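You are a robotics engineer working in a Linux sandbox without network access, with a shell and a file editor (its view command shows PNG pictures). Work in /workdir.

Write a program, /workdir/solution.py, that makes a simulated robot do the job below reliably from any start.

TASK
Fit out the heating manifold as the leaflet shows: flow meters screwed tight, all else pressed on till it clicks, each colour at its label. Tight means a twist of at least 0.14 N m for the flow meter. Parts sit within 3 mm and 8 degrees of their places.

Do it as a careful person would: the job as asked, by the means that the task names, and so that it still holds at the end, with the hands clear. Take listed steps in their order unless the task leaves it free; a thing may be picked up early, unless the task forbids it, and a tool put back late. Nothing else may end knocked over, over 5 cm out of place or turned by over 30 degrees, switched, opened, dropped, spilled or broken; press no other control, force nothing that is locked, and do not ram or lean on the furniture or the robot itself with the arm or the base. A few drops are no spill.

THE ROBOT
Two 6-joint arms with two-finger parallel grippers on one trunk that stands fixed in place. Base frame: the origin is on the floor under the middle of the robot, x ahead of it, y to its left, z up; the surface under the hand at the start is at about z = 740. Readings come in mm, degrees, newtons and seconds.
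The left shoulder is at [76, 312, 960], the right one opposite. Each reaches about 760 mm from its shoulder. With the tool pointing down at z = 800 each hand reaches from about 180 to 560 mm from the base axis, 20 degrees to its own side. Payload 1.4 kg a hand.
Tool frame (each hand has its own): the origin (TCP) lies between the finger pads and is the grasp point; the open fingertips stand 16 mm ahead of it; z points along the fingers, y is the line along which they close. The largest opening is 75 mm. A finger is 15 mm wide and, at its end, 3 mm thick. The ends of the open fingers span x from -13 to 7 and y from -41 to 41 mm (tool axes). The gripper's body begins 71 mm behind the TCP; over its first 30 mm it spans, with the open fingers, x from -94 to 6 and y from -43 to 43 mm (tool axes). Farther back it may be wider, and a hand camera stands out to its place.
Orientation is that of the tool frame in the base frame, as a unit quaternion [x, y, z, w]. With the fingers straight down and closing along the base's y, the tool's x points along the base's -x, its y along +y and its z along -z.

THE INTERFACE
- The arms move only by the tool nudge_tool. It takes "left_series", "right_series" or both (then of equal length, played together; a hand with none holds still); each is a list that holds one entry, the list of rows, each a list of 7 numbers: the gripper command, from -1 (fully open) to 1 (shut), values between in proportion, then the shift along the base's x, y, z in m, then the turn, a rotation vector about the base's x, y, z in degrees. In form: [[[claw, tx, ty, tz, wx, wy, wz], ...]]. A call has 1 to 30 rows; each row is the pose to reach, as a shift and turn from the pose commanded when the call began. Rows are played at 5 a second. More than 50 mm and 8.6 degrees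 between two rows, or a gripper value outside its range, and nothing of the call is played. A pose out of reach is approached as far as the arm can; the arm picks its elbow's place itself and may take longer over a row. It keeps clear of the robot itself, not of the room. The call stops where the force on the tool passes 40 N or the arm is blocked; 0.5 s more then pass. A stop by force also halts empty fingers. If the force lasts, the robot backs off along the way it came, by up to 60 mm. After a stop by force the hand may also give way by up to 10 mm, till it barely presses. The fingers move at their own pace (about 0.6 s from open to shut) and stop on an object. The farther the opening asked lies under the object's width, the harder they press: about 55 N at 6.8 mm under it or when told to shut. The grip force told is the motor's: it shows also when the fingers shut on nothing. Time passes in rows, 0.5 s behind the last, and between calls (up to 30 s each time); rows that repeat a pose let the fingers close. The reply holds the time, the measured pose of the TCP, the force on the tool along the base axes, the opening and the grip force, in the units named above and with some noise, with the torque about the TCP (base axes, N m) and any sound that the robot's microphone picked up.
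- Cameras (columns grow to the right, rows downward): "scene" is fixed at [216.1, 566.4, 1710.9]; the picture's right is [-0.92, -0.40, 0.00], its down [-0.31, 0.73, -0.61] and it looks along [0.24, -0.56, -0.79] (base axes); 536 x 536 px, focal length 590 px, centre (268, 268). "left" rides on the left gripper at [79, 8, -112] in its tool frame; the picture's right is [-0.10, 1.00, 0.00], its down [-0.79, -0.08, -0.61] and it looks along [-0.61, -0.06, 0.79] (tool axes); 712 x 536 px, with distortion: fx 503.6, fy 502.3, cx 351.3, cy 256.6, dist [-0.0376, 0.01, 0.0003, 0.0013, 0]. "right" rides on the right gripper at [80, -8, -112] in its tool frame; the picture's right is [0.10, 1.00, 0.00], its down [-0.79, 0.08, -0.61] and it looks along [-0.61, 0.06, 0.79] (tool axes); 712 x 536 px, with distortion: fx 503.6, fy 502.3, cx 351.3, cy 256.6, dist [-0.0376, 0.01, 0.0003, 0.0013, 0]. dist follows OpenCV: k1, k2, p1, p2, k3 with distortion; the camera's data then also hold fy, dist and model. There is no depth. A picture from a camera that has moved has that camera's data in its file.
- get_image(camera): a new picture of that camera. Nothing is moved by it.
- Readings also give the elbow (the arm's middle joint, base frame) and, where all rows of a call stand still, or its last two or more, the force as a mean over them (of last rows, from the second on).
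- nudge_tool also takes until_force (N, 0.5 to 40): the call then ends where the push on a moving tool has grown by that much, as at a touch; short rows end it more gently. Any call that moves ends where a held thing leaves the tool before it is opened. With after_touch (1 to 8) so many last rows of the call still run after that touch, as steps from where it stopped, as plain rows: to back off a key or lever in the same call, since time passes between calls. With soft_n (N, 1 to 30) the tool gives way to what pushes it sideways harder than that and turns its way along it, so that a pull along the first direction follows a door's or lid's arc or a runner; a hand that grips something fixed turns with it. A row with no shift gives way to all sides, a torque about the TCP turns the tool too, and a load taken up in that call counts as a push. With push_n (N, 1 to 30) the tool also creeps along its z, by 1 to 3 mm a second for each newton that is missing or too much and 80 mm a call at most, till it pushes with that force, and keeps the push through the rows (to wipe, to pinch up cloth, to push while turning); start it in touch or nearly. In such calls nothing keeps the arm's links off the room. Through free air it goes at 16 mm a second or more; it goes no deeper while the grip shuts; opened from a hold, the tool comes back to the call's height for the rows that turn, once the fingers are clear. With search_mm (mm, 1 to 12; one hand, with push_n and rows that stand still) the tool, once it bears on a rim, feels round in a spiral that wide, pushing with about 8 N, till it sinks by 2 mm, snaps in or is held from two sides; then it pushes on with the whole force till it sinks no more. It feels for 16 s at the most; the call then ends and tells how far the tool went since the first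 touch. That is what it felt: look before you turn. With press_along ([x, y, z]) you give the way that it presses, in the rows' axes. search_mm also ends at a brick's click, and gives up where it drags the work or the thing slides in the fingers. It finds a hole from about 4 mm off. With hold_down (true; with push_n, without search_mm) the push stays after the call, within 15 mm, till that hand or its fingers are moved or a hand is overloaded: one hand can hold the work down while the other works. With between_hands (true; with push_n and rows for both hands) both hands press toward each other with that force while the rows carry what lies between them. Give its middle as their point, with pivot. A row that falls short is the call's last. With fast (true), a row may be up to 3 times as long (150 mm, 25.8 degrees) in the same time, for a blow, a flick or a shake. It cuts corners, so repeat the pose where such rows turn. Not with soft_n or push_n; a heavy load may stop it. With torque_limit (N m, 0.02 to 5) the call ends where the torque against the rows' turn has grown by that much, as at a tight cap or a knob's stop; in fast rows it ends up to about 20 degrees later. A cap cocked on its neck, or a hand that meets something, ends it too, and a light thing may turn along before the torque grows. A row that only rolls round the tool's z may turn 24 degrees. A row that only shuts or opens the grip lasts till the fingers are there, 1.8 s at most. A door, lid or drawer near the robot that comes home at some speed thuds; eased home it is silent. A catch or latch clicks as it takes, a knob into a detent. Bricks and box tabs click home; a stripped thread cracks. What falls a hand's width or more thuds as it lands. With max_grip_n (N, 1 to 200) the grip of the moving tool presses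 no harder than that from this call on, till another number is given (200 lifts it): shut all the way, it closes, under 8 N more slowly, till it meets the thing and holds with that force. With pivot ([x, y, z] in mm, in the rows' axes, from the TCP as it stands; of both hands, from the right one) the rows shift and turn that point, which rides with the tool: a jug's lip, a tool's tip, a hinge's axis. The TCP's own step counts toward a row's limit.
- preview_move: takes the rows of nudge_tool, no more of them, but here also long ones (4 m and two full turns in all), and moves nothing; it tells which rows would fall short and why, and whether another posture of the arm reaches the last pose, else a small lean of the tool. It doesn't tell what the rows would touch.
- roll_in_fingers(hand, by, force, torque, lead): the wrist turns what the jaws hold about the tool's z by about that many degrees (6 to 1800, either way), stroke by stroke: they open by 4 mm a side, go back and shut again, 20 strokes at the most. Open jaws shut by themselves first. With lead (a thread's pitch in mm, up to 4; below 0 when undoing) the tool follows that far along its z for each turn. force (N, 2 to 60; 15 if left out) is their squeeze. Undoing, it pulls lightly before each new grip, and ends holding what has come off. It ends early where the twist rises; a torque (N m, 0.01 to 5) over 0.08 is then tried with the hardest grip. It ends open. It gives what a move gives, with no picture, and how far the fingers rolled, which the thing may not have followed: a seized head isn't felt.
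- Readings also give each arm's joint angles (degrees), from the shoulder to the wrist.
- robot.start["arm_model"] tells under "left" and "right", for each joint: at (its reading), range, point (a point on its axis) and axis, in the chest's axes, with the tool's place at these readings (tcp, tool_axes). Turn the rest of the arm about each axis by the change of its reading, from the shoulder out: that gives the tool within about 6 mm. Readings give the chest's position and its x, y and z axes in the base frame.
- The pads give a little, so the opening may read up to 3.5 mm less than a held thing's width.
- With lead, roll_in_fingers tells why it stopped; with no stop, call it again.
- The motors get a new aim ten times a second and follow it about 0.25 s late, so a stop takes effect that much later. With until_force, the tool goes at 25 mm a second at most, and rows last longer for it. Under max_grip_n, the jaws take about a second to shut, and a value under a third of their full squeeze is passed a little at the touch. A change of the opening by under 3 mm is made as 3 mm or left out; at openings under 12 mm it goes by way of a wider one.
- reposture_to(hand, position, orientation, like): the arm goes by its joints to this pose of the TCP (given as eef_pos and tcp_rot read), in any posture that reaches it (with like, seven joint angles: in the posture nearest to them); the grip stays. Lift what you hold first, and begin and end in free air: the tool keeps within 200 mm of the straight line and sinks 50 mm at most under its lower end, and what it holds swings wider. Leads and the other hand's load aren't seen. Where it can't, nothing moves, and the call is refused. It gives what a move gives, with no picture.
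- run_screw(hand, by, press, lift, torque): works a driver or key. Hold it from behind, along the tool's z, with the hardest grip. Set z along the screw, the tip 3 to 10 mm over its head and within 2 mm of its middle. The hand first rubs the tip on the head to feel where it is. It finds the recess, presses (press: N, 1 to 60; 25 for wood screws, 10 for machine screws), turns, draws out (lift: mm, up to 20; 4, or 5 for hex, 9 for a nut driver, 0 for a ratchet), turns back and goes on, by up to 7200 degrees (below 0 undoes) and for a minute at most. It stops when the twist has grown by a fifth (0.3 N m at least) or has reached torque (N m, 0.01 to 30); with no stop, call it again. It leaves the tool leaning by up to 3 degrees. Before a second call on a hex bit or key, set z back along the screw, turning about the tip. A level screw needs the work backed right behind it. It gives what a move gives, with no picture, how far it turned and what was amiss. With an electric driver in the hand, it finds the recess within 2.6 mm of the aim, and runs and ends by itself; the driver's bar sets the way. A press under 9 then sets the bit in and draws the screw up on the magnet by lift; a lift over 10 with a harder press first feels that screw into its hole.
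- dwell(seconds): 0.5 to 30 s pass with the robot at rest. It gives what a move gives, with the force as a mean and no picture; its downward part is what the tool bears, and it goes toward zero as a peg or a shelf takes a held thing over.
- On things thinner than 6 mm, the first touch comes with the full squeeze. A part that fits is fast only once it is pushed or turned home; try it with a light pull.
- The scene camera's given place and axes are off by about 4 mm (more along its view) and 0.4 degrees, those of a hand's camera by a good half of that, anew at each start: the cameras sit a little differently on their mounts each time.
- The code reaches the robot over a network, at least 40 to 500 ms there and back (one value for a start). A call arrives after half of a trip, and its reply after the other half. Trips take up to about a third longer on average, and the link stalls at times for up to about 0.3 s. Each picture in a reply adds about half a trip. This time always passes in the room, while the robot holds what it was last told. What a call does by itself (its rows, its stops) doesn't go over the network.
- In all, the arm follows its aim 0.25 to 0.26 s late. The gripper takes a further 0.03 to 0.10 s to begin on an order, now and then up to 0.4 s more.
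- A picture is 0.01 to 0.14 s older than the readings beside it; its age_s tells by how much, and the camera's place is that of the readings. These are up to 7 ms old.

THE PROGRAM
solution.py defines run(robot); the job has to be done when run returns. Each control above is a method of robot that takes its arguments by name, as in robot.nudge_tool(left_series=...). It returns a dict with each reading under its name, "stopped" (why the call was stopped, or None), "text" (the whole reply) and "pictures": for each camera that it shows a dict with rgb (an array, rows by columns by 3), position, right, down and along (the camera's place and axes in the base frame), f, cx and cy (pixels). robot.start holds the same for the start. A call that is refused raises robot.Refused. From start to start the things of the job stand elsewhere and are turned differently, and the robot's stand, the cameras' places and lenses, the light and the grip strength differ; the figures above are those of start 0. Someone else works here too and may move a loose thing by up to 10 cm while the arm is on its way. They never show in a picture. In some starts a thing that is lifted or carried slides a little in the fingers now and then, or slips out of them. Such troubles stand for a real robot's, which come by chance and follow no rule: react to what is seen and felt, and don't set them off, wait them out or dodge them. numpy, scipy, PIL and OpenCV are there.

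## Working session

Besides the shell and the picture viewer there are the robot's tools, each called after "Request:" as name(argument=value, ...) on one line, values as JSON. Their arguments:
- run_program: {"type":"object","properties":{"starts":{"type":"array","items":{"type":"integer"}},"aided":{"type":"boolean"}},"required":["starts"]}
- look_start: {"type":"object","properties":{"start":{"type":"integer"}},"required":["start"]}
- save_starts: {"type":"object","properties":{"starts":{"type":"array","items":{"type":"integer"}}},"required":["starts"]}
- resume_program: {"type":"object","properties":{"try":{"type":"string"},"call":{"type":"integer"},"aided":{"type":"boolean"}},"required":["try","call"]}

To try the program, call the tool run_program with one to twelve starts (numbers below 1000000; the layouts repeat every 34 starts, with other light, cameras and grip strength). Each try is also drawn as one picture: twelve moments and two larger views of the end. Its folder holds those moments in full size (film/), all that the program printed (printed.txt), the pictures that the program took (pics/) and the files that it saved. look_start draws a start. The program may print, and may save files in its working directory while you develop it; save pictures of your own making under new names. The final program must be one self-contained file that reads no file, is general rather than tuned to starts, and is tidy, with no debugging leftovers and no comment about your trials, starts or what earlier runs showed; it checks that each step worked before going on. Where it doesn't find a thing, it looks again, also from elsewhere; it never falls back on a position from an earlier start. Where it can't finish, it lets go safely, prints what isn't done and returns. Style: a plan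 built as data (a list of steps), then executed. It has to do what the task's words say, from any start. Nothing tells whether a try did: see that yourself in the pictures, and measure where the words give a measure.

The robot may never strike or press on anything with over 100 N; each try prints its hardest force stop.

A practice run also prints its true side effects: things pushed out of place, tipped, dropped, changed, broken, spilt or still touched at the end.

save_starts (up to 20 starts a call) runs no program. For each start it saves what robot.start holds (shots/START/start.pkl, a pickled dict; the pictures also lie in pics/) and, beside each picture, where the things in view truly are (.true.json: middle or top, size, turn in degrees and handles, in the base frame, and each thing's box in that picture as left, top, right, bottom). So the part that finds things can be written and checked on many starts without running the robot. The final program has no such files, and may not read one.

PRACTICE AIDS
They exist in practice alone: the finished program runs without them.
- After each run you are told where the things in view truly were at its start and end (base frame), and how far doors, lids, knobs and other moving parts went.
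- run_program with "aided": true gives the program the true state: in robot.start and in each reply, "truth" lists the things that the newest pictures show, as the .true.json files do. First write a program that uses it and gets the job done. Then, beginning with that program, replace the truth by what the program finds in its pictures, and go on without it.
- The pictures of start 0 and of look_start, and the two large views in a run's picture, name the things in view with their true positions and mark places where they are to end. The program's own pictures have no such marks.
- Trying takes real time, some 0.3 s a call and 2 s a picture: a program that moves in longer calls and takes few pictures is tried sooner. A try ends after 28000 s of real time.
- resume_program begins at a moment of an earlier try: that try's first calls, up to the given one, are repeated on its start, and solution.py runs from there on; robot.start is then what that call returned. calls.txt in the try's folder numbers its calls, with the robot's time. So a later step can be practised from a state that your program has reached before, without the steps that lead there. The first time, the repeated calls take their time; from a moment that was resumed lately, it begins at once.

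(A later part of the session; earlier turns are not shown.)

```bash
cd /workdir && cat src/h_planning.py src/i_worker.py src/k_plan.py
```

```text
# ---------------------------------------------------------------- planning

AIRWAY = TABLE + 78     # above any loose part, also one that has been moved


def room(arm, tools, obstacles):
    """The least room that the hand has at any of these tool poses."""
    cloud = arm.cloud()
    return min(clearance(obstacles, apply(tool, cloud)) for tool in tools)


def ladder(arm, tool, obstacles):
    """Tool poses that lead up from this one; they leave the straight line where
    something is in the way or the arm would get stretched."""
    def worth(rung):
        links = arm.links_for(rung)
        return -np.inf if links is None else (
            min(room(arm, [rung], obstacles), 8) + 0.3 * min(arm.chain.slack(links), 20))

    inward = -spin(2, arm.bearing(tool[:3, 3]))[:, 0]
    rungs = [tool]
    while len(rungs) < 16:
        options = [shifted(rungs[-1], 16 * unit(UP + pull * inward)) for pull in (0, 0.5, 1, 2)]
        rung = max(options + [arm.swung(rungs[-1], 16)], key=worth)
        if arm.links_for(rung) is None:
            break
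        rungs.append(rung)
    return rungs


def route(arm, goal, obstacles):
    """A joint path to a tool pose: up, across with room to spare, and down."""
    if arm.links_for(goal) is None:
        raise Trouble(f"the {arm.side} arm cannot reach that far")
    cloud = arm.cloud()

    def is_open(links, margin):
        points = apply(arm.tool_at(links), cloud)
        return points[:, 2].min() > AIRWAY and clearance(obstacles, points, margin) >= margin

    rise = [arm.links] + [arm.links_for(t) for t in ladder(arm, arm.tool, obstacles)[1:]]
    fall = [arm.links_for(t) for t in ladder(arm, goal, obstacles)]
    for margin in (40, 28, 18, 8, 2):
        ends = ([n for n, links in enumerate(side) if is_open(links, margin)]
                for side in (rise, fall))
        for up, down in sorted(itertools.product(*ends), key=sum):
            far = arm.tool_at(rise[up])[:3, 3] - arm.tool_at(fall[down])[:3, 3]
            count = max(np.linalg.norm(far) / 28, abs(rise[up] - fall[down]).max() / 5)
            across = list(np.linspace(rise[up], fall[down], int(count) + 2)[1:])
            if all(is_open(links, margin) for links in across):
                return rise[1:up + 1] + across + fall[:down][::-1]
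    raise Trouble(f"the {arm.side} arm finds no free way")


def viewpoint(arm, target, swing, lean, far, obstacles):
    """A tool pose from which the camera has the target ahead of the fingers."""
    sight = np.array([79.0, 0, -113]) + far * spin(1, -21)[:, 2]
    for share, more, back in itertools.product((1, 0.5, 0), (0, 8, -8, 16, 24), (0, 40, 90)):
        axes = hand_axes(arm.bearing(target) + share * swing, lean + more)
        tool = pose(target - axes @ (sight + back * spin(1, -21)[:, 2]), axes)
        links = arm.links_for(tool)
        if (links is not None and arm.chain.slack(links) > 8
                and apply(tool, arm.cloud())[:, 2].min() > AIRWAY + 10
                and room(arm, [tool], obstacles) > 25):
            return tool
    return None


PICK_PLAY, PLACE_PLAY = 14.0, 7.0       # how much wider than a part the fingers open


@dataclass(frozen=True)
class Hold:
    """One arm's way of holding a part: the same at the pick and at the place.
    The lean counts from the part's axis, and a tool's turn is its yaw about it."""
    arm: Arm
    kind: Kind
    grip: Grip
    lean: float

    @property
    def point(self):
        """The grasp point in the tool frame."""
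        return self.grip.pad * UP

    def tool(self, where, turn):
        grip, axes = self.grip, hand_axes(turn, self.lean)
        droop = -min(axes[2] @ (x, 0, 17 - grip.pad) for x in (-5, 6.5))
        return where @ pose(max(grip.height, grip.lowest + droop) * UP
                            - grip.pad * axes[:, 2], axes)

    def room(self, where, tools, obstacles, play):
        """The least room at these tool poses, with the fingers that much wider
        than the part there; 0 if one is out of reach or too near the table."""
        table = min(TABLE, apply(where, self.kind.cloud)[:, 2].min())
        cloud = hand_cloud(self.arm.side, round(self.grip.width + play))
        margins = 0.6 + 0.035 * np.linalg.norm(cloud - self.point, axis=1)
        if (any(self.arm.links_for(tool) is None for tool in tools)
                or (apply(tools[0], cloud)[:, 2] < table + margins).any()):
            return 0
        free = np.inf
        for tool in tools:
            free = min(free, clearance(obstacles, apply(tool, cloud)))
            if free < 1:
                break
        return free


def ways_out(tool):
    """A grasp, and poses on the hand's ways up from it and back along its fingers."""
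    return [tool, raised(tool, 20), raised(tool, 45), backed(tool, 25), backed(tool, 60)]


class Stance:
    """A hand on a part, to pick it or, from that high, to place it.  Its worth
    is 0 at best, and less for a lean, a swung wrist, a stretched arm or little
    room.  Its promise is that worth before the room has been looked at."""

    def __init__(self, hold, where, turn, obstacles, hover=None):
        self.hold, self.where, self.turn, self.obstacles = hold, where, turn, obstacles
        self.tool, self.picking = hold.tool(where, turn), hover is None
        self.promise, arm, lean = -np.inf, hold.arm, 180 - tilt_of(self.tool)
        if lean > 66 or abs(self.tool[2, 1]) > 0.1:
            return
        links = arm.links_for(raised(self.tool, hover or 0))
        if (links is None or arm.chain.slack(links) < 3
                or (hover and arm.links_for(raised(self.tool, hover + 25)) is None)):
            return
        swing = abs(wrap(heading(self.tool) - arm.bearing(where[:3, 3])))
        skew = min((abs(turn - straight) for straight in hold.grip.turns), default=0)
        self.promise = (hold.grip.worth / 2 - 0.125 * lean - 0.04 * swing - 0.6 * skew
                        + 0.4 * min(arm.chain.slack(links) - 14, 0)
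                        + 0.3 * min(links[2] - 58, 0) - 0.5 * max(lean - 38, 0) * bool(hover))

    @cached_property
    def plain_room(self):
        return self.hold.room(self.where, ways_out(self.tool), self.obstacles,
                              PICK_PLAY if self.picking else PLACE_PLAY)

    @cached_property
    def steep_room(self):
        """The room for a hand that comes and goes by the shoulder alone."""
        if not self.picking or self.plain_room > 5 or in_rack(self.where):
            return 0
        tools = [self.hold.arm.swung(self.tool, by) for by in (0, 20, 45, 80)]
        return self.hold.room(self.where, tools, self.obstacles, PICK_PLAY)

    @property
    def steep(self):
        return self.steep_room > self.plain_room

    def room_beside(self, part):
        """The room that the hand has from another part."""
        return self.hold.room(self.where, [self.tool, self.before(60), self.lifted(45)],
                              part.solids, PICK_PLAY)

    def before(self, by):
        """The tool's pose on its way in."""
        return self.hold.arm.swung(self.tool, 0.65 * by) if self.steep else backed(self.tool, by)

    def lifted(self, by):
        return self.hold.arm.swung(self.tool, by) if self.steep else raised(self.tool, by)

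    @property
    def worth(self):
        free = max(self.plain_room, self.steep_room)
        return self.promise + 2 * min(free - 6, 0) if free >= 1 else -np.inf


@dataclass
class Carry:
    """A part's way from where it is to another place, in one hand."""
    part: Part
    pick: Stance
    place: Stance
    worth: float


def free_spots(obstacles):
    """Places on the table, in front of the manifold, to put a part."""
    spots = [(x, y, TABLE) for y in (70, 20, 120, -30, 170, -90, -160, -240)
             for x in (-185, -150, -225)]
    return [spot for spot in spots
            if clearance(obstacles, ring(22, 25, 8) + spot) > 25]


class Planner:
    """Finds ways to carry one part among the obstacles."""

    def __init__(self, arms, part, obstacles, shunned=()):
        """shunned holds tool poses that have led to trouble."""
        self.part, self.obstacles, self.shunned = part, obstacles, shunned
        grips, leans = part.kind.grips, range(10, 63, 4)
        if not stands(part.pose):
            grips, leans = grips + part.kind.spares, range(-178, 180, 2)
        self.holds = [Hold(*hold) for hold in itertools.product(arms, [part.kind], grips, leans)]
        self.known = {}

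    def turns(self, hold, where, picking):
        if hold.grip.turns or lies(where):
            skews = (0, *hold.grip.skews * picking)
            return [turn + skew for turn in hold.grip.turns or (0, 180) for skew in skews]
        turns = np.arange(0, 360, 7.5)
        ahead = hold.arm.bearing(where[:3, 3]) - heading(where)
        swings = wrap(turns * np.sign(where[2, 2]) - ahead)
        return turns[abs(swings) < (68 if stands(self.part.pose) else 125)]

    def stances(self, hold, where, hover=None):
        key = hold, where.tobytes(), hover
            stances = (Stance(hold, where, turn, self.obstacles, hover)
                       for turn in self.turns(hold, where, hover is None))
            self.known[key] = [s for s in stances if s.promise > -np.inf]
            for stance, tool in itertools.product(self.known[key], self.shunned):
                stance.promise -= 6 * (np.linalg.norm(step_between(stance.tool, tool)) < 18)

    def carry(self, start, end, least):
        """The best way for one hand from start to end, if it is worth more than least."""
        kind, best = self.part.kind, None
        hover = kind.rim + 8 if end[2, 3] > FLOW_TOP - 20 else 0
        pairs = [(pick, place) for hold in self.holds if self.stances(hold, start)
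                 for pick in self.stances(hold, start)
                 for place in self.stances(hold, end, hover)
                 if pick.turn == place.turn or not (kind is GAUGE and stands(start))]
        for pick, place in sorted(pairs, key=lambda pair: -pair[0].promise - pair[1].promise):
            if pick.promise + place.promise <= least:
                break
            if pick.worth + place.promise > least and pick.worth + place.worth > least:
                least = pick.worth + place.worth
                best = Carry(self.part, pick, place, least)
        return best

    def rests(self, spot, tilt):
        """The part's poses on a spot with that tilt, at all yaws that differ.
        A part is laid with its top towards the robot, for a hand to right it."""
        kind = self.part.kind
        yaws = np.arange(0, kind.symmetry, kind.symmetry / 12) if kind.symmetry else [0]
        return [upright(spot, yaw) @ kind.resting(tilt)
                for yaw in (range(135, 226, 15) if 0 < tilt < 180 else yaws)]

    def to_table(self, tilt, then, least):
        """The best way to a spot, to rest there with that tilt.  If a carry to
        some place has to follow, the worth is that of the worse of the two."""
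        best = None
        for tried, spot in enumerate(free_spots(self.obstacles)):
            if tried >= 3 and least > -20 or tried >= 9 and best:
                break
            for where in self.rests(spot, tilt):
                first = self.carry(self.part.pose, where, least)
                second = first and (first if then is None else self.carry(where, then, least))
                if second:
                    best, least = first, min(first.worth, second.worth)
                    best.worth = least
        return best

    def searches(self, seat):
        """The searches for the part's next carry towards the seat, the one that
        gets it farthest first.  A part that has fallen is righted on the table."""
        tilt = self.part.tilt
        if tilt == 0:
            return [partial(self.carry, self.part.pose, seat), partial(self.to_table, 0, seat)]
        stages = (90, 180) if tilt == 180 else (0, tilt)
        return [partial(self.to_table, stage, None) for stage in stages]


def next_carry(planners, seat, least=-np.inf):
    """The best next carry towards getting one of the parts to the seat, or None."""
    best = None
    for searches in zip(*(planner.searches(seat) for planner in planners)):
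        for search in searches:
            best = search(least) or best
            least = max(least, best.worth) if best else least
        if best and best.worth > -24:
            break
        least += 4
    return best


def turning_range(hold, where, obstacles):
    """The longest run of turns, going clockwise, with the hand on a part."""
    def fits(turn):
        tool = hold.tool(where, turn)
        return (hold.room(where, ways_out(tool), obstacles, PICK_PLAY) > 4
                and hold.arm.chain.slack(hold.arm.links_for(tool)) > 6)

    turns = hold.arm.bearing(where[:3, 3]) + np.arange(78, -79, -6)
    runs = [list(run) for fitting, run in itertools.groupby(turns, fits) if fitting]
    return max(runs, key=len, default=[])


def best_turning(arms, where, obstacles):
    """The best hold for screwing a flow meter in there, and its run of turns."""
    holds = [Hold(arm, METER, METER.grips[0], lean)
             for lean in (14, 18, 22, 26, 32) for arm in arms]
    return max(((hold, turning_range(hold, where, obstacles)) for hold in holds),
               key=lambda option: len(option[1]) - 0.3 * option[0].lean)


# ------------------------------------------------------------------ looking

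class Lookout:
    """Both arms, with what they know of the scene and their ways to learn more."""

    # Views of the manifold: target x and y, swing off the bearing, lean, range.
    CALIBRATION_VIEWS = [(0, 70, 10, 22, 320), (0, 60, 45, 12, 290), (0, 100, -35, 15, 280),
                         (-10, 0, 0, 8, 300), (20, -40, 20, 38, 260), (0, 150, 40, 32, 260),
                         (-30, 20, -25, 36, 240)]
    # Views of the table: target x and y, swing off the bearing.
    TABLE_VIEWS = {"left": [(-170, 360, 0), (-80, 380, 0), (20, 370, 0)],
                   "right": [(-230, -170, 0), (-220, -330, 0), (-120, -370, 0),
                             (-20, -340, 0), (110, -330, 0), (200, -250, 0), (110, -200, 35)]}

    def __init__(self, robot):
        self.scene = Scene()
        self.arms = self.left, self.right = Arm(robot, "left"), Arm(robot, "right")
        self.out = set(self.arms)       # the arms that are not parked

    def park(self, arm):
        if arm in self.out:
            arm.anchor()
            arm.follow(route(arm, arm.tool_at(Arm.PARKED), self.scene.obstacles()))
            self.out.remove(arm)

    def travel(self, arm, tool):
        for other in self.arms:
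            if other is not arm:
                self.park(other)
        self.out.add(arm)
        arm.anchor()
        arm.follow(route(arm, tool, self.scene.obstacles()))

    def look_at(self, arm, target, swing, lean, far):
        tool = viewpoint(arm, np.array(target, float), swing, lean, far,
                         self.scene.obstacles())
        if tool is None:
            return None
        self.travel(arm, tool)
        return arm.look()

    def register(self, arm, view):
        """Learns from the manifold in the view, and tells where it seems to be."""
        doubt = arm.calibration.doubt(*arm.sight)
        fit = self.scene.find_manifold(view, doubt)
        if fit is None and len(arm.calibration.sights) > 4:
            fit = self.scene.find_manifold(view, 3 * doubt)
        if fit is None:
            return None
        camera = inverse(fit.pose) @ view.pose
        arm.calibration.learn(*arm.sight, camera, fit.information)
        view.move_to(arm.calibration.camera(*arm.sight)[0])
        return view.pose @ inverse(camera)

    def calibrate(self, arm):
        hand = arm.chain.sense[0] * -1
        pending = [(x, hand * y + 30 * (hand < 0), hand * swing, lean, far)
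                   for x, y, swing, lean, far in self.CALIBRATION_VIEWS] * 2
        for x, y, *view in pending:
            view = self.look_at(arm, (x, y, FLOW_TOP), *view)
            manifold = view and self.register(arm, view)
            if manifold is not None:
                self.scene.read_labels(view, manifold)
            if len(arm.calibration.sights) >= len(self.CALIBRATION_VIEWS):
                return
        if len(arm.calibration.sights) < 4:
            raise Trouble(f"the {arm.side} camera does not find the manifold")

    def scan(self, arm, x, y, swing, far=340):
        view = self.look_at(arm, (x, y, TABLE + 20), swing, 14, far)
        if view:
            self.scene.take_stock(view)

    def survey(self):
        """Finds the manifold, its labels' colours and the parts."""
        for arm in self.arms:
            arm.calibration.root[:3, 3] = apply(self.left.calibration.base, arm.chain.root)
            self.calibrate(arm)
            for view in self.TABLE_VIEWS[arm.side]:
                self.scan(arm, *view)
        self.scene.outline_rack()
        if not self.scene.rooms:
            raise Trouble("the labels' colours cannot be made out")

    def find(self, kind, colour, wanted, around=None):
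        """The loose parts of that sort; looks about while too few are known."""
        around = (0, 380 if kind.spigot else -260) if around is None else around[:2]
        targets = grid(range(-250, 200, 85), range(-460, 520, 120), 0)[:, :2]
        targets = sorted(targets, key=lambda target: np.linalg.norm(target - around))
        views = [(*around, 0), (*around, 45), (*around, -45)]
        views += [(*target, 35 * (n % 3 - 1)) for n, target in enumerate(targets)]
        for x, y, swing in views:
            known = self.scene.loose(kind, colour)
            if len(known) >= wanted:
                break
            self.scene.upset.add(kind)
            self.scan(self.nearer_arm(y), x, y, swing)
            for part in self.scene.loose(kind, colour):
                if part not in known:
                    self.confirm(part)
        return sorted(self.scene.loose(kind, colour), key=lambda p: -p.clearness)[:wanted]

    def nearer_arm(self, y):
        return self.left if y > 60 else self.right

    def confirm(self, part):
        """Looks at a newly found part from closer by, and forgets it if it is not seen again."""
        part.clearness = 0.01
        for swing in (-30, 30, 0):
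            self.scan(self.nearer_arm(part.middle[1]), *part.middle[:2], swing, 260)
            if part.clearness > 0.6 or part not in self.scene.parts:
                return
        if part.clearness < 0.25:
            self.scene.parts.remove(part)

    def review(self, parts):
        """Looks over the fitted parts, and notes which are no longer home."""
        states = {part: [] for part in parts}
        for swing, part in itertools.product((0, 30, -30), parts):
            if "fast" not in states[part]:
                arm = self.nearer_arm(part.middle[1])
                view = self.look_at(arm, part.middle, swing, 20, 250)
                manifold = view and self.register(arm, view)
                for other in parts if manifold is not None else ():
                    states[other].append(self.scene.fitted_state(view, manifold, other))
        say("REVIEW", [(str(p), [s for s in seen if s]) for p, seen in states.items() if "fast" not in seen or "seated" in seen or "gone" in seen], len(states[parts[0]]))
        for part, seen in states.items():
            if "fast" not in seen and ("seated" in seen or seen.count("gone") > 1):
                part.state = "seated"
                if "seated" not in seen:
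                    self.scene.parts.remove(part)

    def inspect(self, arm, view):
        """Finds how the held part sits in the fingers, where it may have slid."""
        kind, others = arm.held.kind, self.scene.solids()
        axes = spin(2, heading(arm.tool))
        turns = 2.5, 2.5, 3 * (kind is HANDLE or lies(arm.part_pose))
        free = freedom((2.5, 1.2, 1.5), turns, axes)
        middle = pose((0, 0, kind.height / 2))

        def attempt(x=0, z=0, tilt=0):
            centre = moved(arm.part_pose @ middle, np.r_[axes @ (x, 0, z), axes[:, 1] * tilt])
            return view.fit(kind.shape, centre @ inverse(middle), free, others, 10, centre[:3, 3])

        fit = attempt()
        if fit.support < kind.support:
            fit = max([fit] + [attempt(*slide) for slide in itertools.product(
                (-6, 0, 6), (-12, -6, 0, 6), (-12, 0, 12))], key=lambda f: f.support)
        say("held", len(VIEWS) - 1, np.kron(np.eye(2), axes.T) @ step_between(arm.part_pose, fit.pose), fit.support, fit.count, "tilt", tilt_of(fit.pose), note(view, kind, fit))
        if fit.support > 0.75 * kind.support:
            arm.in_hand = inverse(arm.tool) @ fit.pose


# ---------------------------------------------------------------- the plan

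@dataclass
class Step:
    """One part to be fitted."""
    kind: Kind
    colour: str
    seat: np.ndarray
    fastening: str
    place: str
    part: Part = None       # once one is in that place

    def __str__(self):
        name = f"{self.colour} {self.kind.name}".strip()
        return f"{self.fastening} the {name} at {self.place}"

    @property
    def done(self):
        return self.part is not None and self.part.state == "fast"


def make_plan(rooms):
    """The leaflet's steps in its order, for these colours of the room labels."""
    circuits = [(y, f"circuit {n}") for n, y in enumerate(CIRCUITS, 1)]
    bars = [(colour, *BARS[colour], f"the {name} bar")
            for colour, name in (("blue", "return"), ("red", "flow"))]
    return (
        [Step(METER, "", pose((FLOW_X, y, FLOW_TOP - 11.5)), "screw in", place)
         for y, place in circuits]
        + [Step(COLLAR, "", pose((FLOW_X, y, FLOW_TOP - 2.5)), "press on", place)
           for y, place in circuits]
        + [Step(HEAD, colour, pose((RETURN_X, y, RETURN_TOP - 13)), "press on", place)
           for colour, (y, place) in zip(rooms, circuits)]
        + [Step(GAUGE, colour, pose((x, GAUGE_Y, top - 11.5)), "press on", place)
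           for colour, x, top, place in bars]
        + [Step(HANDLE, colour, pose((x, STEM_Y, top - 9.3)), "press on", place)
           for colour, x, top, place in bars]
        + [Step(VENT, "", pose((x, VENT_Y, top - 11.5)), "press on", place)
           for _, x, top, place in bars])


def still_wanted(plan):
    """How many parts of each sort the plan still needs."""
    return Counter((step.kind, step.colour) for step in plan if not step.done)


def run(robot):
    fitter, plan = Fitter(robot), []
    try:
        fitter.survey()
        plan = make_plan(fitter.scene.rooms)
        for sort, count in still_wanted(plan).items():
            fitter.find(*sort, count)
        for _ in range(3):
            for step in plan:
                if not step.done:
                    fitter.carry_out(step, still_wanted(plan)[step.kind, step.colour])
            fitter.review([step.part for step in plan if step.fastening == "press on"])
            if not still_wanted(plan):
                break
    except (Trouble, robot.Refused) as trouble:
        print(f"Stopped: {trouble}.")
    fitter.withdraw()
    undone = [str(step) for step in plan if not step.done] if plan else ["the whole job"]
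    print(f"Not done: {'; '.join(undone)}." if undone else "The manifold is fitted out.")
```

```bash
cd /workdir && cat src/d_things.py src/f_scene.py
```

```text
# ------------------------------------------------------------ the gripper

# a finger's sections: z in the tool frame, x from, x to, thickness
FINGER = [(17, -5, 6.5, 2.5), (0, -20, 7, 6.5), (-20, -39, 7, 14),
          (-40, -62, 7, 26), (-50, -88, 7, 31), (-64, -88, 7, 31)]
WIDEST = 75.0


def finger_solids(gap):
    return np.array([
        solid([(x, side * (gap / 2 + y), z) for z, x0, x1, thick in pair
               for x in (x0, x1) for y in (0, thick)])
        for side in (1, -1) for pair in zip(FINGER, FINGER[1:])])


@lru_cache
def hand_cloud(side, gap):
    """Points on the fingers, the gripper's body, the wrist and the camera."""
    sections = np.array(FINGER[::-1], float)
    points = []
    for z in np.r_[17:-42:-4.5, -50, -64]:
        x0, x1, thick = (np.interp(z, sections[:, 0], sections[:, i])
                         for i in (1, 2, 3))
        points += [(x, way * (gap / 2 + y), z) for way in (1, -1)
                   for x in np.linspace(x0, x1, 3 + int((x1 - x0) / 9))
                   for y in (0, thick)]
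    body = grid(np.linspace(-94, 6, 8), np.linspace(-43, 43, 9), (-71, -92))
    wrist = [ring(32, z, 12) + (-44, 0, 0) for z in range(-105, -210, -25)]
    mount = np.array([87.5, 9 if side == "left" else -9, -123])
    camera = mount + grid(*[(-13, 0, 13)] * 3) @ spin(1, 38)
    stalk = line((-10, 0, -119), mount + 4 * UP, 10)[:, :3]
    return np.vstack([points, body, *wrist, camera, stalk])


# ------------------------------------------------------------ the manifold

# The world's origin lies under the manifold, midway between its four circuits.
FLOW_X, RETURN_X = -50.0, 50.0
FLOW_TOP, RETURN_TOP = 815.5, 851.0         # the rims of the sockets
CIRCUITS = (82.5, 27.5, -27.5, -82.5)
STEM_Y, GAUGE_Y, VENT_Y = 202.5, 142.5, -137.5
BARS = {"red": (FLOW_X, FLOW_TOP), "blue": (RETURN_X, RETURN_TOP)}
ROOM_COLOURS = ("green", "yellow", "purple", "orange")


def label_corners(x, top, y, width, height):
    return np.array([(x - 18.6, y + a * width / 2, top - 31 + b * height / 2)
                     for a, b in ((1, 1), (-1, 1), (-1, -1), (1, -1))])


def label_spots(corners):
    """Points on a label, clear of its lettering."""
    middle = corners.mean(0)
    return middle + 0.8 * (loop(corners, 9)[:, :3] - middle)


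ROOM_LABELS = [label_corners(RETURN_X, RETURN_TOP, y, 44.2, 22.2)
               for y in CIRCUITS]


def manifold_shape(rooms):
    """rooms holds the colours that each circuit's label may have."""
    edges = [loop(corners, 4) for corners in ROOM_LABELS]
    marks = list(zip(rooms, map(label_spots, ROOM_LABELS)))
    solids = []
    for colour, (x, top) in BARS.items():
        corners = label_corners(x, top, GAUGE_Y, 46.2, 16.4)
        edges.append(loop(corners, 4))
        marks.append(((colour,), label_spots(corners)))
        marks.append((("brass",), line((x, -150, top - 13), (x, 160, top - 13), 25)[:, :3]))
        sockets = [(GAUGE_Y, 10, 5.6), (VENT_Y, 13, 8.8)]
        sockets += [(y, 13.3, 9.4) if x == FLOW_X else (y, 14.5, 0) for y in CIRCUITS]
        for y, outer, inner in sockets:
            rim = top if inner else top - 1.5
            edges += [circle(r, rim, x, y, 4) for r in (outer, inner) if r]
            solids.append(placed(frustum(outer, top - 14, outer, rim - 0.3), pose((x, y, 0))))
        edges.append(circle(10.5, top - 10.5, x, STEM_Y, 4))
        solids += [
            block((x - 18, x + 18), (-172, 175), (top - 49, top - 14)),
            block((x - 15, x + 15), (175, 250), (top - 47, top - 15)),
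            block((x - 3, x + 3), (STEM_Y - 5, STEM_Y + 5), (top - 15, top + 1.5))]
    return Shape(np.vstack(edges), [], np.array(solids), marks, piece=(100, 55, 1000))




# --------------------------------------------------------------- the parts

RACK_TOP = TABLE + 18.5
RACK_SIDE = 230.0           # the rack is looked for beyond this y


@dataclass(frozen=True)
class Grip:
    """Where the pads take a part."""
    width: float
    height: float           # of the pads' grasp point over the part's foot
    pad: float              # that point's z in the tool frame
    lowest: float           # the fingertips stay this high over the foot
    turns: tuple = ()       # the tool's yaws on the part, where not any will do
    worth: float = 0.0      # below 0 for a grip that is second best
    skews: tuple = ()       # from how far off such a yaw the pads turn it straight
    force: float = 200.0    # the most that they may squeeze


@dataclass(eq=False)
class Kind:
    """One kind of part.  Its frame has the origin at its foot and z up."""
    name: str
    shape: Shape
    grips: tuple
    radius: float
    height: float
    support: float          # the least support that a true sighting has
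    rim: float              # how high over its seat it can first catch
    bite: float             # how high over its seat it rests once it is in
    sink: float = 1.0       # how far it has to get past its rim to count as in
    spigot: float = 0.0     # how much of it is sunk when it stands in the rack
    showing: float = 0.5    # how much of its first mark has to show
    colours: tuple = ()     # what it comes in, as shown by its first mark
    symmetry: float = 0.0   # the least turn that looks alike; 0 if it is round
    tilts: tuple = ()       # how it can come to lie when it falls
    spares: tuple = ()      # further grips, for righting it

    @cached_property
    def cloud(self):
        return self.shape.outline(np.array([0, 1e4, 0]))[::4, :3]

    def resting(self, tilt):
        """Its pose when it rests on a plane with its middle over the origin."""
        axes = spin(1, tilt)
        lowest = (self.shape.outline(np.array([0, 1e4, 0]))[:, :3] @ axes[2]).min()
        return pose((-axes[0, 2] * self.height / 2, 0, -lowest * (tilt > 0)), axes)


def turned_shape(cones, circles, marks, flanks):
    return Shape(np.vstack([circle(*c) for c in circles]), cones,
                 np.array([frustum(*c) for c in cones]), marks, flanks)


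def handle_shape():
    hub = [(-7.32, -9.25), (7.32, -9.25), (7.32, 9.25), (-7.32, 9.25)]
    wing = [(9.25, 2.2), (27.3, 6.15), (27.3, 21.3), (20.1, 23.2), (9.25, 16.4)]
    faces = [[(x, y, z) for x, y in hub] for z in (0, 17.3)]
    edges = [loop(face) for face in faces] + [line(a, b) for a, b in zip(*faces)]
    solids = [solid(faces[0] + faces[1])]
    for side in (1, -1):
        faces = [[(x, side * y, z) for y, z in wing] for x in (-2.92, 2.92)]
        edges += [line(a, b) for face in faces for a, b in zip(face, face[1:])]
        edges += [line(faces[0][n], faces[1][n]) for n in (1, 2, 3)]
        solids.append(solid(faces[0] + faces[1]))
    spots = np.r_[grid((-5, 5), (-7, 7), (2, 15)), grid(0, (-25, -17, 17, 25), (9, 18))]
    marks = [(tuple(BARS), spots)]
    return Shape(np.vstack(edges), [], np.array(solids), marks, marks)


SPIGOT_MARK = (("brass",), arcs((5.2, 3), (5.2, 7)))
METER = Kind(
    "flow meter",
    turned_shape(
        [(7.05, 0, 7.05, 11.5), (12.77, 11.5, 12.77, 27.3), (7.95, 27.3, 7.95, 58.3)],
        [(7.05, 0), (12.67, 11.7), (7.95, 27.5)],
        [(("black",), arcs((11.5, 16), (11.5, 23), (10.5, 27))),
         (("pink",), ring(3, 52, 6))],
        [(("black",), arcs((11, 16), (11, 23))), SPIGOT_MARK,
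         (("metal", "pink"), arcs((6, 38), (6, 50)))]),
    (Grip(25, 21, 9, 15),), 12.7, 60, 0.42, rim=11, bite=5, sink=2.3, spigot=11.5,
    tilts=(99,), spares=(Grip(15.8, 40, 12, 30, worth=-2, force=30),))
COLLAR = Kind(
    "lock collar",
    turned_shape(
        [(17, 0.3, 17, 21.2)], [(14, 0.3), (17, 0.3), (17, 21.2), (8.5, 21.2)],
        [(("red",), np.r_[ring(13.5, 21, 10), arcs((15.5, 5))])],
        [(("red",), arcs((15.5, 4), (15.5, 17)))]),
    (Grip(33, 13, 8, 3), Grip(33, 17, 12, 3, worth=-4)), 17, 21, 0.55, rim=33, bite=2, sink=4,
    tilts=(90, 180), spares=(Grip(33, 6, 12, 0, worth=-2),))
HEAD = Kind(
    "valve head",
    turned_shape(
        [(19.1, 0, 19.1, 13), (20.9, 15.3, 20.9, 47.6), (20.9, 47.6, 17.9, 51.7)],
        [(15, 0), (19.1, 0), (20.9, 15.3), (20.9, 19.4), (20.9, 25.3), (17.9, 51.7), (8, 51.7)],
        [(ROOM_COLOURS, arcs((19.5, 33), (19.5, 42), (13, 52))),
         (("white",), ring(4, 52, 6))],
        [(ROOM_COLOURS, arcs((19.5, 30), (19.5, 43))), (("metal",), arcs((18, 4), (18, 10))),
         (("metal",), arcs((20.5, 22.3)))]),
    (Grip(41.5, 38, 5, 20), Grip(41.5, 42, 9, 20)), 21, 52, 0.4, rim=13, bite=6,
    colours=ROOM_COLOURS, tilts=(90, 180), spares=(Grip(41.5, 26, 10, 10, worth=-2),))
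GAUGE = Kind(
    "thermometer",
    turned_shape(
        [(4.5, 0, 4.5, 11.8), (20, 11.8, 20, 23.8)],
        [(4.5, 0), (20, 11.8), (20, 23.8), (17.1, 25)],
        [(tuple(BARS), np.r_[arcs((19.5, 19)), ring(18.6, 23.8, 10)]),
         (("white",), ring(10, 25, 10))],
        [(tuple(BARS), arcs((19.5, 15), (19.5, 20))), (("white",), ring(10, 25, 10)),
         (tuple(BARS), ring(15, 11.8, 10))]),
    (Grip(39.5, 20, 10, 13),), 20, 25, 0.55, rim=11.5, bite=6, spigot=11.8,
    showing=0.3, colours=tuple(BARS), symmetry=360, tilts=(37, 90, 180),
    spares=(Grip(39.5, 15, 13, 0, worth=-2),))
HANDLE = Kind(
    "wing handle", handle_shape(),
    (Grip(14.5, 11, 10, 2.5, (90, -90), skews=(-22, -11, 11, 22)), Grip(55, 17, 9, 4, (0, 180), -8)),
    28, 24, 0.45, rim=12.3, bite=3, sink=3.3, showing=0.8, colours=tuple(BARS), symmetry=180,
    tilts=(90, 180), spares=(Grip(55, 19, 15, 4, (0, 180), -2), Grip(55, 9, 15, 0, (0, 180), -2)))
VENT = Kind(
    "air vent",
    turned_shape(
        [(7, 0, 7, 11.7), (15.9, 11.7, 15.9, 45.2), (15.9, 45.2, 12.9, 49.2),
         (4.8, 49.2, 4.8, 56.4)],
        [(7, 0), (15.9, 11.7), (12.9, 49.2), (4.8, 49.2), (4.8, 56.4)],
        [(("grey",), np.r_[ring(10.5, 49, 10), arcs((14.5, 38))]),
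         (("black",), ring(2, 54, 5))],
        [(("metal", "tan"), arcs((14, 19), (14, 29), (14, 39))), SPIGOT_MARK,
         (("black",), arcs((3, 54)))]),
    (Grip(31.5, 33, 4, 14), Grip(31.5, 39, 9, 14)), 16, 57, 0.42, rim=11.5, bite=6,
    spigot=11.7, tilts=(90,))


# --------------------------------------------------------------- the scene

def peaks(scores, places, least, apart, most):
    """The indices of the best places, no two of them close together."""
    found, scores = [], scores.copy()
    while len(found) < most and scores.max(initial=0) >= least:
        found.append(scores.argmax())
        scores[np.linalg.norm(places - places[found[-1]], axis=1) < apart] = 0
    return found


def in_rack(where):
    return stands(where) and where[2, 3] > TABLE + 3.5


@dataclass(eq=False)
class Part:
    kind: Kind
    colour: str
    pose: np.ndarray
    state: str = "loose"    # then "held", "seated" and "fast"
    clearness: float = 0.0  # how good the sighting was that placed it
    turned: float = 0.0     # how far it has been screwed in

    def __str__(self):
        return f"{self.colour} {self.kind.name}".strip()

    @property
    def solids(self):
        return placed(self.kind.shape.solids, self.pose)

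    @property
    def middle(self):
        return apply(self.pose, self.kind.height / 2 * UP)

    @property
    def tilt(self):
        """Which of its ways to rest it has."""
        return min((0, *self.kind.tilts), key=lambda tilt: abs(tilt - tilt_of(self.pose)))

    def gap(self, other):
        """The distance between two parts as seen from above."""
        return np.linalg.norm((self.middle - other.middle)[:2])


class Scene:
    """What is known of the manifold and of the parts."""

    KINDS = (METER, COLLAR, HEAD, GAUGE, HANDLE, VENT)
    PLACES = grid(np.arange(-340, 340, 3.5), np.arange(-580, 600, 3.5), 0)

    def __init__(self):
        self.parts = []
        self.votes = [dict.fromkeys(ROOM_COLOURS, 0.0) for _ in CIRCUITS]
        self.rooms = None
        self.upset = set()      # the kinds of which a part may have fallen
        self.rack = np.zeros((0, FACES, 4))
        self.manifold = manifold_shape([ROOM_COLOURS] * len(CIRCUITS))

    def solids(self, *but):
        return np.vstack([self.manifold.solids] + [
            p.solids for p in self.parts if p not in but and p.state != "held"])

    def obstacles(self, *but):
        """The things, the rack, and the strip where the leaflet leans back."""
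        beside = [p.pose[1, 3] for p in self.parts if p.pose[0, 3] + p.kind.radius > 180]
        ends = (max([-270] + [y + 55 for y in beside if y < 0]),
                min([350] + [y - 55 for y in beside if y > 150]))
        leaflet = solid([(x, y, z) for y in ends for x, z in (
            (195, TABLE), (345, TABLE + 260), (420, TABLE))])
        return np.vstack([self.solids(*but), self.rack, [leaflet]])

    def outline_rack(self):
        """Takes the rack to reach a little beyond the parts that stand in it."""
        holes = [p.pose[:2, 3] for p in self.parts if in_rack(p.pose)]
        if holes:
            middle, size, yaw = cv2.minAreaRect(np.float32(holes))
            x, y = np.array(size) / 2 + 27
            self.rack = placed([block((-x, x), (-y, y), (TABLE, RACK_TOP - 3))],
                               upright((*middle, 0), yaw))

    def loose(self, kind, colour=""):
        return [p for p in self.parts
                if (p.kind, p.colour, p.state) == (kind, colour, "loose")]

    def find_manifold(self, view, doubt):
        """The manifold as the view shows it, or None."""
        lever = FLOW_TOP * UP - view.eye
        sway = doubt[:3] + np.radians(np.cross(doubt[3:].T, lever)).T
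        reach = min(2.5 * np.linalg.norm(sway, 2), 140)
        guesses = [np.eye(4)]
        if reach > 14:
            span = np.arange(-reach, reach, 5)
            places = grid(span, span, (-20, 0, 20))
            for yaw in (-6, 0, 6):
                scores = view.colour_scores(self.manifold, spin(2, yaw), places)
                guesses += [upright(places[i], yaw) for i in
                            peaks(scores.sum(0), places, 1.5, 30, 3)]
        others = self.solids()[len(self.manifold.solids):]
        best, most = None, 0
        for guess in guesses:
            fit = Fit(guess, 1.0)
            for sweep in (20, 13) if reach > 6 else (8,):
                if fit.support > 0.3:
                    fit = view.fit(self.manifold, fit.pose, 1.5 * doubt, others,
                                   sweep, view.eye)
            worth = fit.support**4 * fit.count
            if fit.support > 0.5 and fit.count > 30 and worth > most and (
                    reach <= 14 or self.labels_agree(view, fit, others)):
                best, most = fit, worth
        return best

    def labels_agree(self, view, fit, others):
        """Whether the labels in view rule out that the fit is a circuit off."""
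        shown = view.shown_colours(self.manifold, fit.pose, others)
        labels = {index: share for index, (share, name) in shown.items()
                  if name != "brass"}
        telling = [i for i in labels if len(self.manifold.marks[i][0]) == 1]
        return (fit.support > 0.6 and len(labels) > 1 and len(telling) > 0
                and min(labels.values()) > 0.35)

    def read_labels(self, view, where):
        """Counts the room labels' colours; settles them once all are clear."""
        for votes, corners in zip(self.votes, ROOM_LABELS):
            spots = apply(where, label_spots(corners))
            spots = spots[view.sees(spots, placed(self.solids(), where))]
            if len(spots) > 6 and unit(view.eye - spots[0])[0] < -0.3:
                for name in votes:
                    votes[name] += view.share([name], spots)
        table = np.array([list(votes.values()) for votes in self.votes])
        rows, columns = linear_sum_assignment(-table)
        if np.sort(table[rows, columns])[1] > 0.5:
            self.rooms = [ROOM_COLOURS[c] for c in columns]
            self.manifold = manifold_shape([(name,) for name in self.rooms])

    @staticmethod
    def best_fit(view, kind, guess, others):
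        """Fits the kind's outline near the guess.  The part may be the other way
        up, or propped on something, if that suits the picture clearly better."""
        def attempt(where, propped=False):
            turns = 0, 12 * propped, 10 * (lies(where) or kind is HANDLE)
            free = freedom((4, 4, 6 if propped else 1.5), turns, spin(2, heading(where)))
            return view.fit(kind.shape, where, free, others, 10, apply(where, middle))

        middle = kind.height / 2 * UP
        fit = attempt(guess)
        rivals = [attempt(fit.pose, True)] if lies(guess) and fit.support > 0.3 else []
        if kind in (COLLAR, HANDLE) and fit.support > 0.3:
            rivals.append(attempt(fit.pose @ pose(2 * middle, spin(1, 180))))
        return max([fit, *rivals], key=lambda f: f.support + 0.04 * ((f is fit) + stands(f.pose)))

    def examine(self, view, kind, guess, others, known=False):
        """The part of that kind near the guess, if the view shows one.
        Of a known part only the main colour has to show, and less clearly."""
        level = RACK_TOP if in_rack(guess) else TABLE
        others = np.vstack([others, [[(0, 0, 1, 0.5 - level)] * FACES]])
        fit = self.best_fit(view, kind, guess, others)
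        shown = view.shown_colours(kind.shape, fit.pose, others)
        whole = (view.trace(kind.shape, fit.pose)[0][:, 2] >= level - 0.5).sum()
        shares = [shown[i][0] for i in shown if i and not known]
        least = (0.6, 0.85, 0.4) if known else (1, 1, 0.55)
        if (0 not in shown or shown[0][0] < least[0] * kind.showing
                or fit.support < least[1] * kind.support or fit.count < least[2] * whole
                or min(shares, default=1) < 0.5
                or (not known and len(shown) < len(kind.shape.marks))):
            return None
        where = self.read_dial(view, fit.pose) if kind is GAUGE and stands(guess) else fit.pose
        far = np.linalg.norm(where[:3, 3] - view.eye)
        return Part(kind, shown[0][1] if kind.colours else "", where,
                    clearness=fit.support * fit.count / whole * 300 / far)

    @staticmethod
    def read_dial(view, where):
        """A thermometer's pose, turned so that its scale reads from the -x side."""
        def brightness(angles, radii):
            spots = [spin(2, a) @ (r, 0, 25) for a in angles for r in radii]
            return view.sample(view.tones[2], view.project(apply(where, spots))).mean()

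        def contrast(turn):
            ticks, needle = turn + np.linspace(-120, 120, 9), np.array([turn + 60])
            return (brightness(ticks + 15, (14, 15)) - brightness(ticks, (14, 15))
                    + brightness(needle + (-25, 25), (6, 8, 10)) - brightness(needle, (6, 8, 10)))

        return where @ upright((0, 0, 0), max(range(0, 360, 2), key=contrast))

    def candidates(self, view, kind, tilt, places, others):
        """The poses, resting on the places, at which the kind's colours show best."""
        rest = kind.resting(tilt)
        names, points = (kind.shape.flanks if tilt else kind.shape.marks)[0]
        patch = np.vstack([ring(share * kind.radius, apply(rest, points[0, 2] * UP)[2], 7)
                           for share in (0.4, 0.9)])
        places = places[view.share(names, places[:, None] + patch) > 0.1]
        if not len(places):
            return []
        rests = [upright((0, 0, 0), yaw) @ rest for yaw in
                 (range(0, 360, 15) if lies(rest) else range(0, 180, 12) if kind is HANDLE else [0])]
        scores = np.hstack([view.colour_scores(kind.shape, m[:3, :3], places + m[:3, 3])
                            for m in rests])
        scores[0] += max(0.5 - kind.showing, 0)
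        scores = scores.min(0) if tilt == 0 else np.minimum(
            scores[0], np.sort(scores, 0)[-2:].mean(0)) + 0.1 * scores.mean(0)
        ends = np.vstack([np.c_[places + m[:3, 3], places + apply(m, kind.height * UP)]
                          for m in rests])
        likely = scores > 0.55
        scores[likely] *= view.sees(ends[likely, 3:], others)
        best = (peaks(scores, ends, 0.7, 9, 150) if lies(rest) else
                peaks(scores, ends[:, :3], 0.55, 0.8 * kind.radius, 14))
        return [shifted(rests[i // len(places)], places[i % len(places)]) for i in best]

    def footings(self, kind, places):
        """The tilts that parts of the kind are sought with, each with its places."""
        left = places[:, 1:2] > RACK_SIDE
        table, rack = places + TABLE * UP, places + RACK_TOP * UP
        footings = [(0, np.where(left & (kind.spigot > 0), rack - kind.spigot * UP, table))]
        if kind in self.upset:
            footings += [(tilt, level) for tilt in kind.tilts for level in (table, rack[left[:, 0]])]
        return footings

    def sightings(self, view):
        """The parts that the view shows on the table or in the rack."""
        others = self.solids(*[p for p in self.parts if p.state == "loose"])
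        near = self.PLACES + (TABLE + 25) * UP
        near = self.PLACES[(np.linalg.norm(near - view.eye, axis=1) < 560)
                           & view.frames(near)]
        found = [self.examine(view, kind, guess, others) for kind in self.KINDS
                 for tilt, places in self.footings(kind, near) if len(places)
                 for guess in self.candidates(view, kind, tilt, places, others)]
        kept = []
        for part in sorted(filter(None, found), key=lambda p: -p.clearness):
            if all(part.gap(other) > 24 for other in kept):
                kept.append(part)
        return kept

    def take_stock(self, view):
        """Brings the list of loose parts up to date with the view."""
        unseen = [p for p in self.parts if p.state == "loose"]
        for new in self.sightings(view):
            near = [p for p in self.parts if p.state == "loose"
                    and p.gap(new) < 24]
            same = [p for p in near if str(p) == str(new)]
            if same and (new.clearness > 0.8 * same[0].clearness
                         or same[0].gap(new) > 6):
                same[0].pose, same[0].clearness = new.pose, new.clearness
            elif all(p.clearness < new.clearness for p in near) and not same:
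                self.parts = [p for p in self.parts if p not in near] + [new]
            unseen = [p for p in unseen if p not in same]
        gone = [p for p in unseen if self.is_gone(view, p)]
        self.parts = [p for p in self.parts if p not in gone]

    def fitted_state(self, view, manifold, part):
        """Whether a fitted part is "fast", only "seated" or "gone", if the view tells."""
        kind, home = part.kind, manifold @ part.pose
        fit = view.fit(kind.shape, home, freedom((0.5, 0.5, 3), (4, 4, 5 * (kind is HANDLE))),
                       placed(self.solids(part), manifold), 13)
        if fit.count < 0.6 * len(view.trace(kind.shape, fit.pose)[0]):
            return None
        if fit.support < 0.85 * kind.support:
            return "gone" if fit.support < 0.5 * kind.support else None
        off = step_between(home, fit.pose)
        return "fast" if off[2] < 1.8 and np.linalg.norm(off[3:5]) < 3.8 else "seated"

    def is_gone(self, view, part):
        """Whether the part's place is in plain view, and its colour is not."""
        names, (points,) = part.kind.shape.spots(
            part.pose[:3, :3], part.pose[None, :3, 3], view.eye)[0]
        return (view.sees(points, self.solids(part)).all()
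                and view.share([part.colour] if part.colour else names, points) < 0.25)
```

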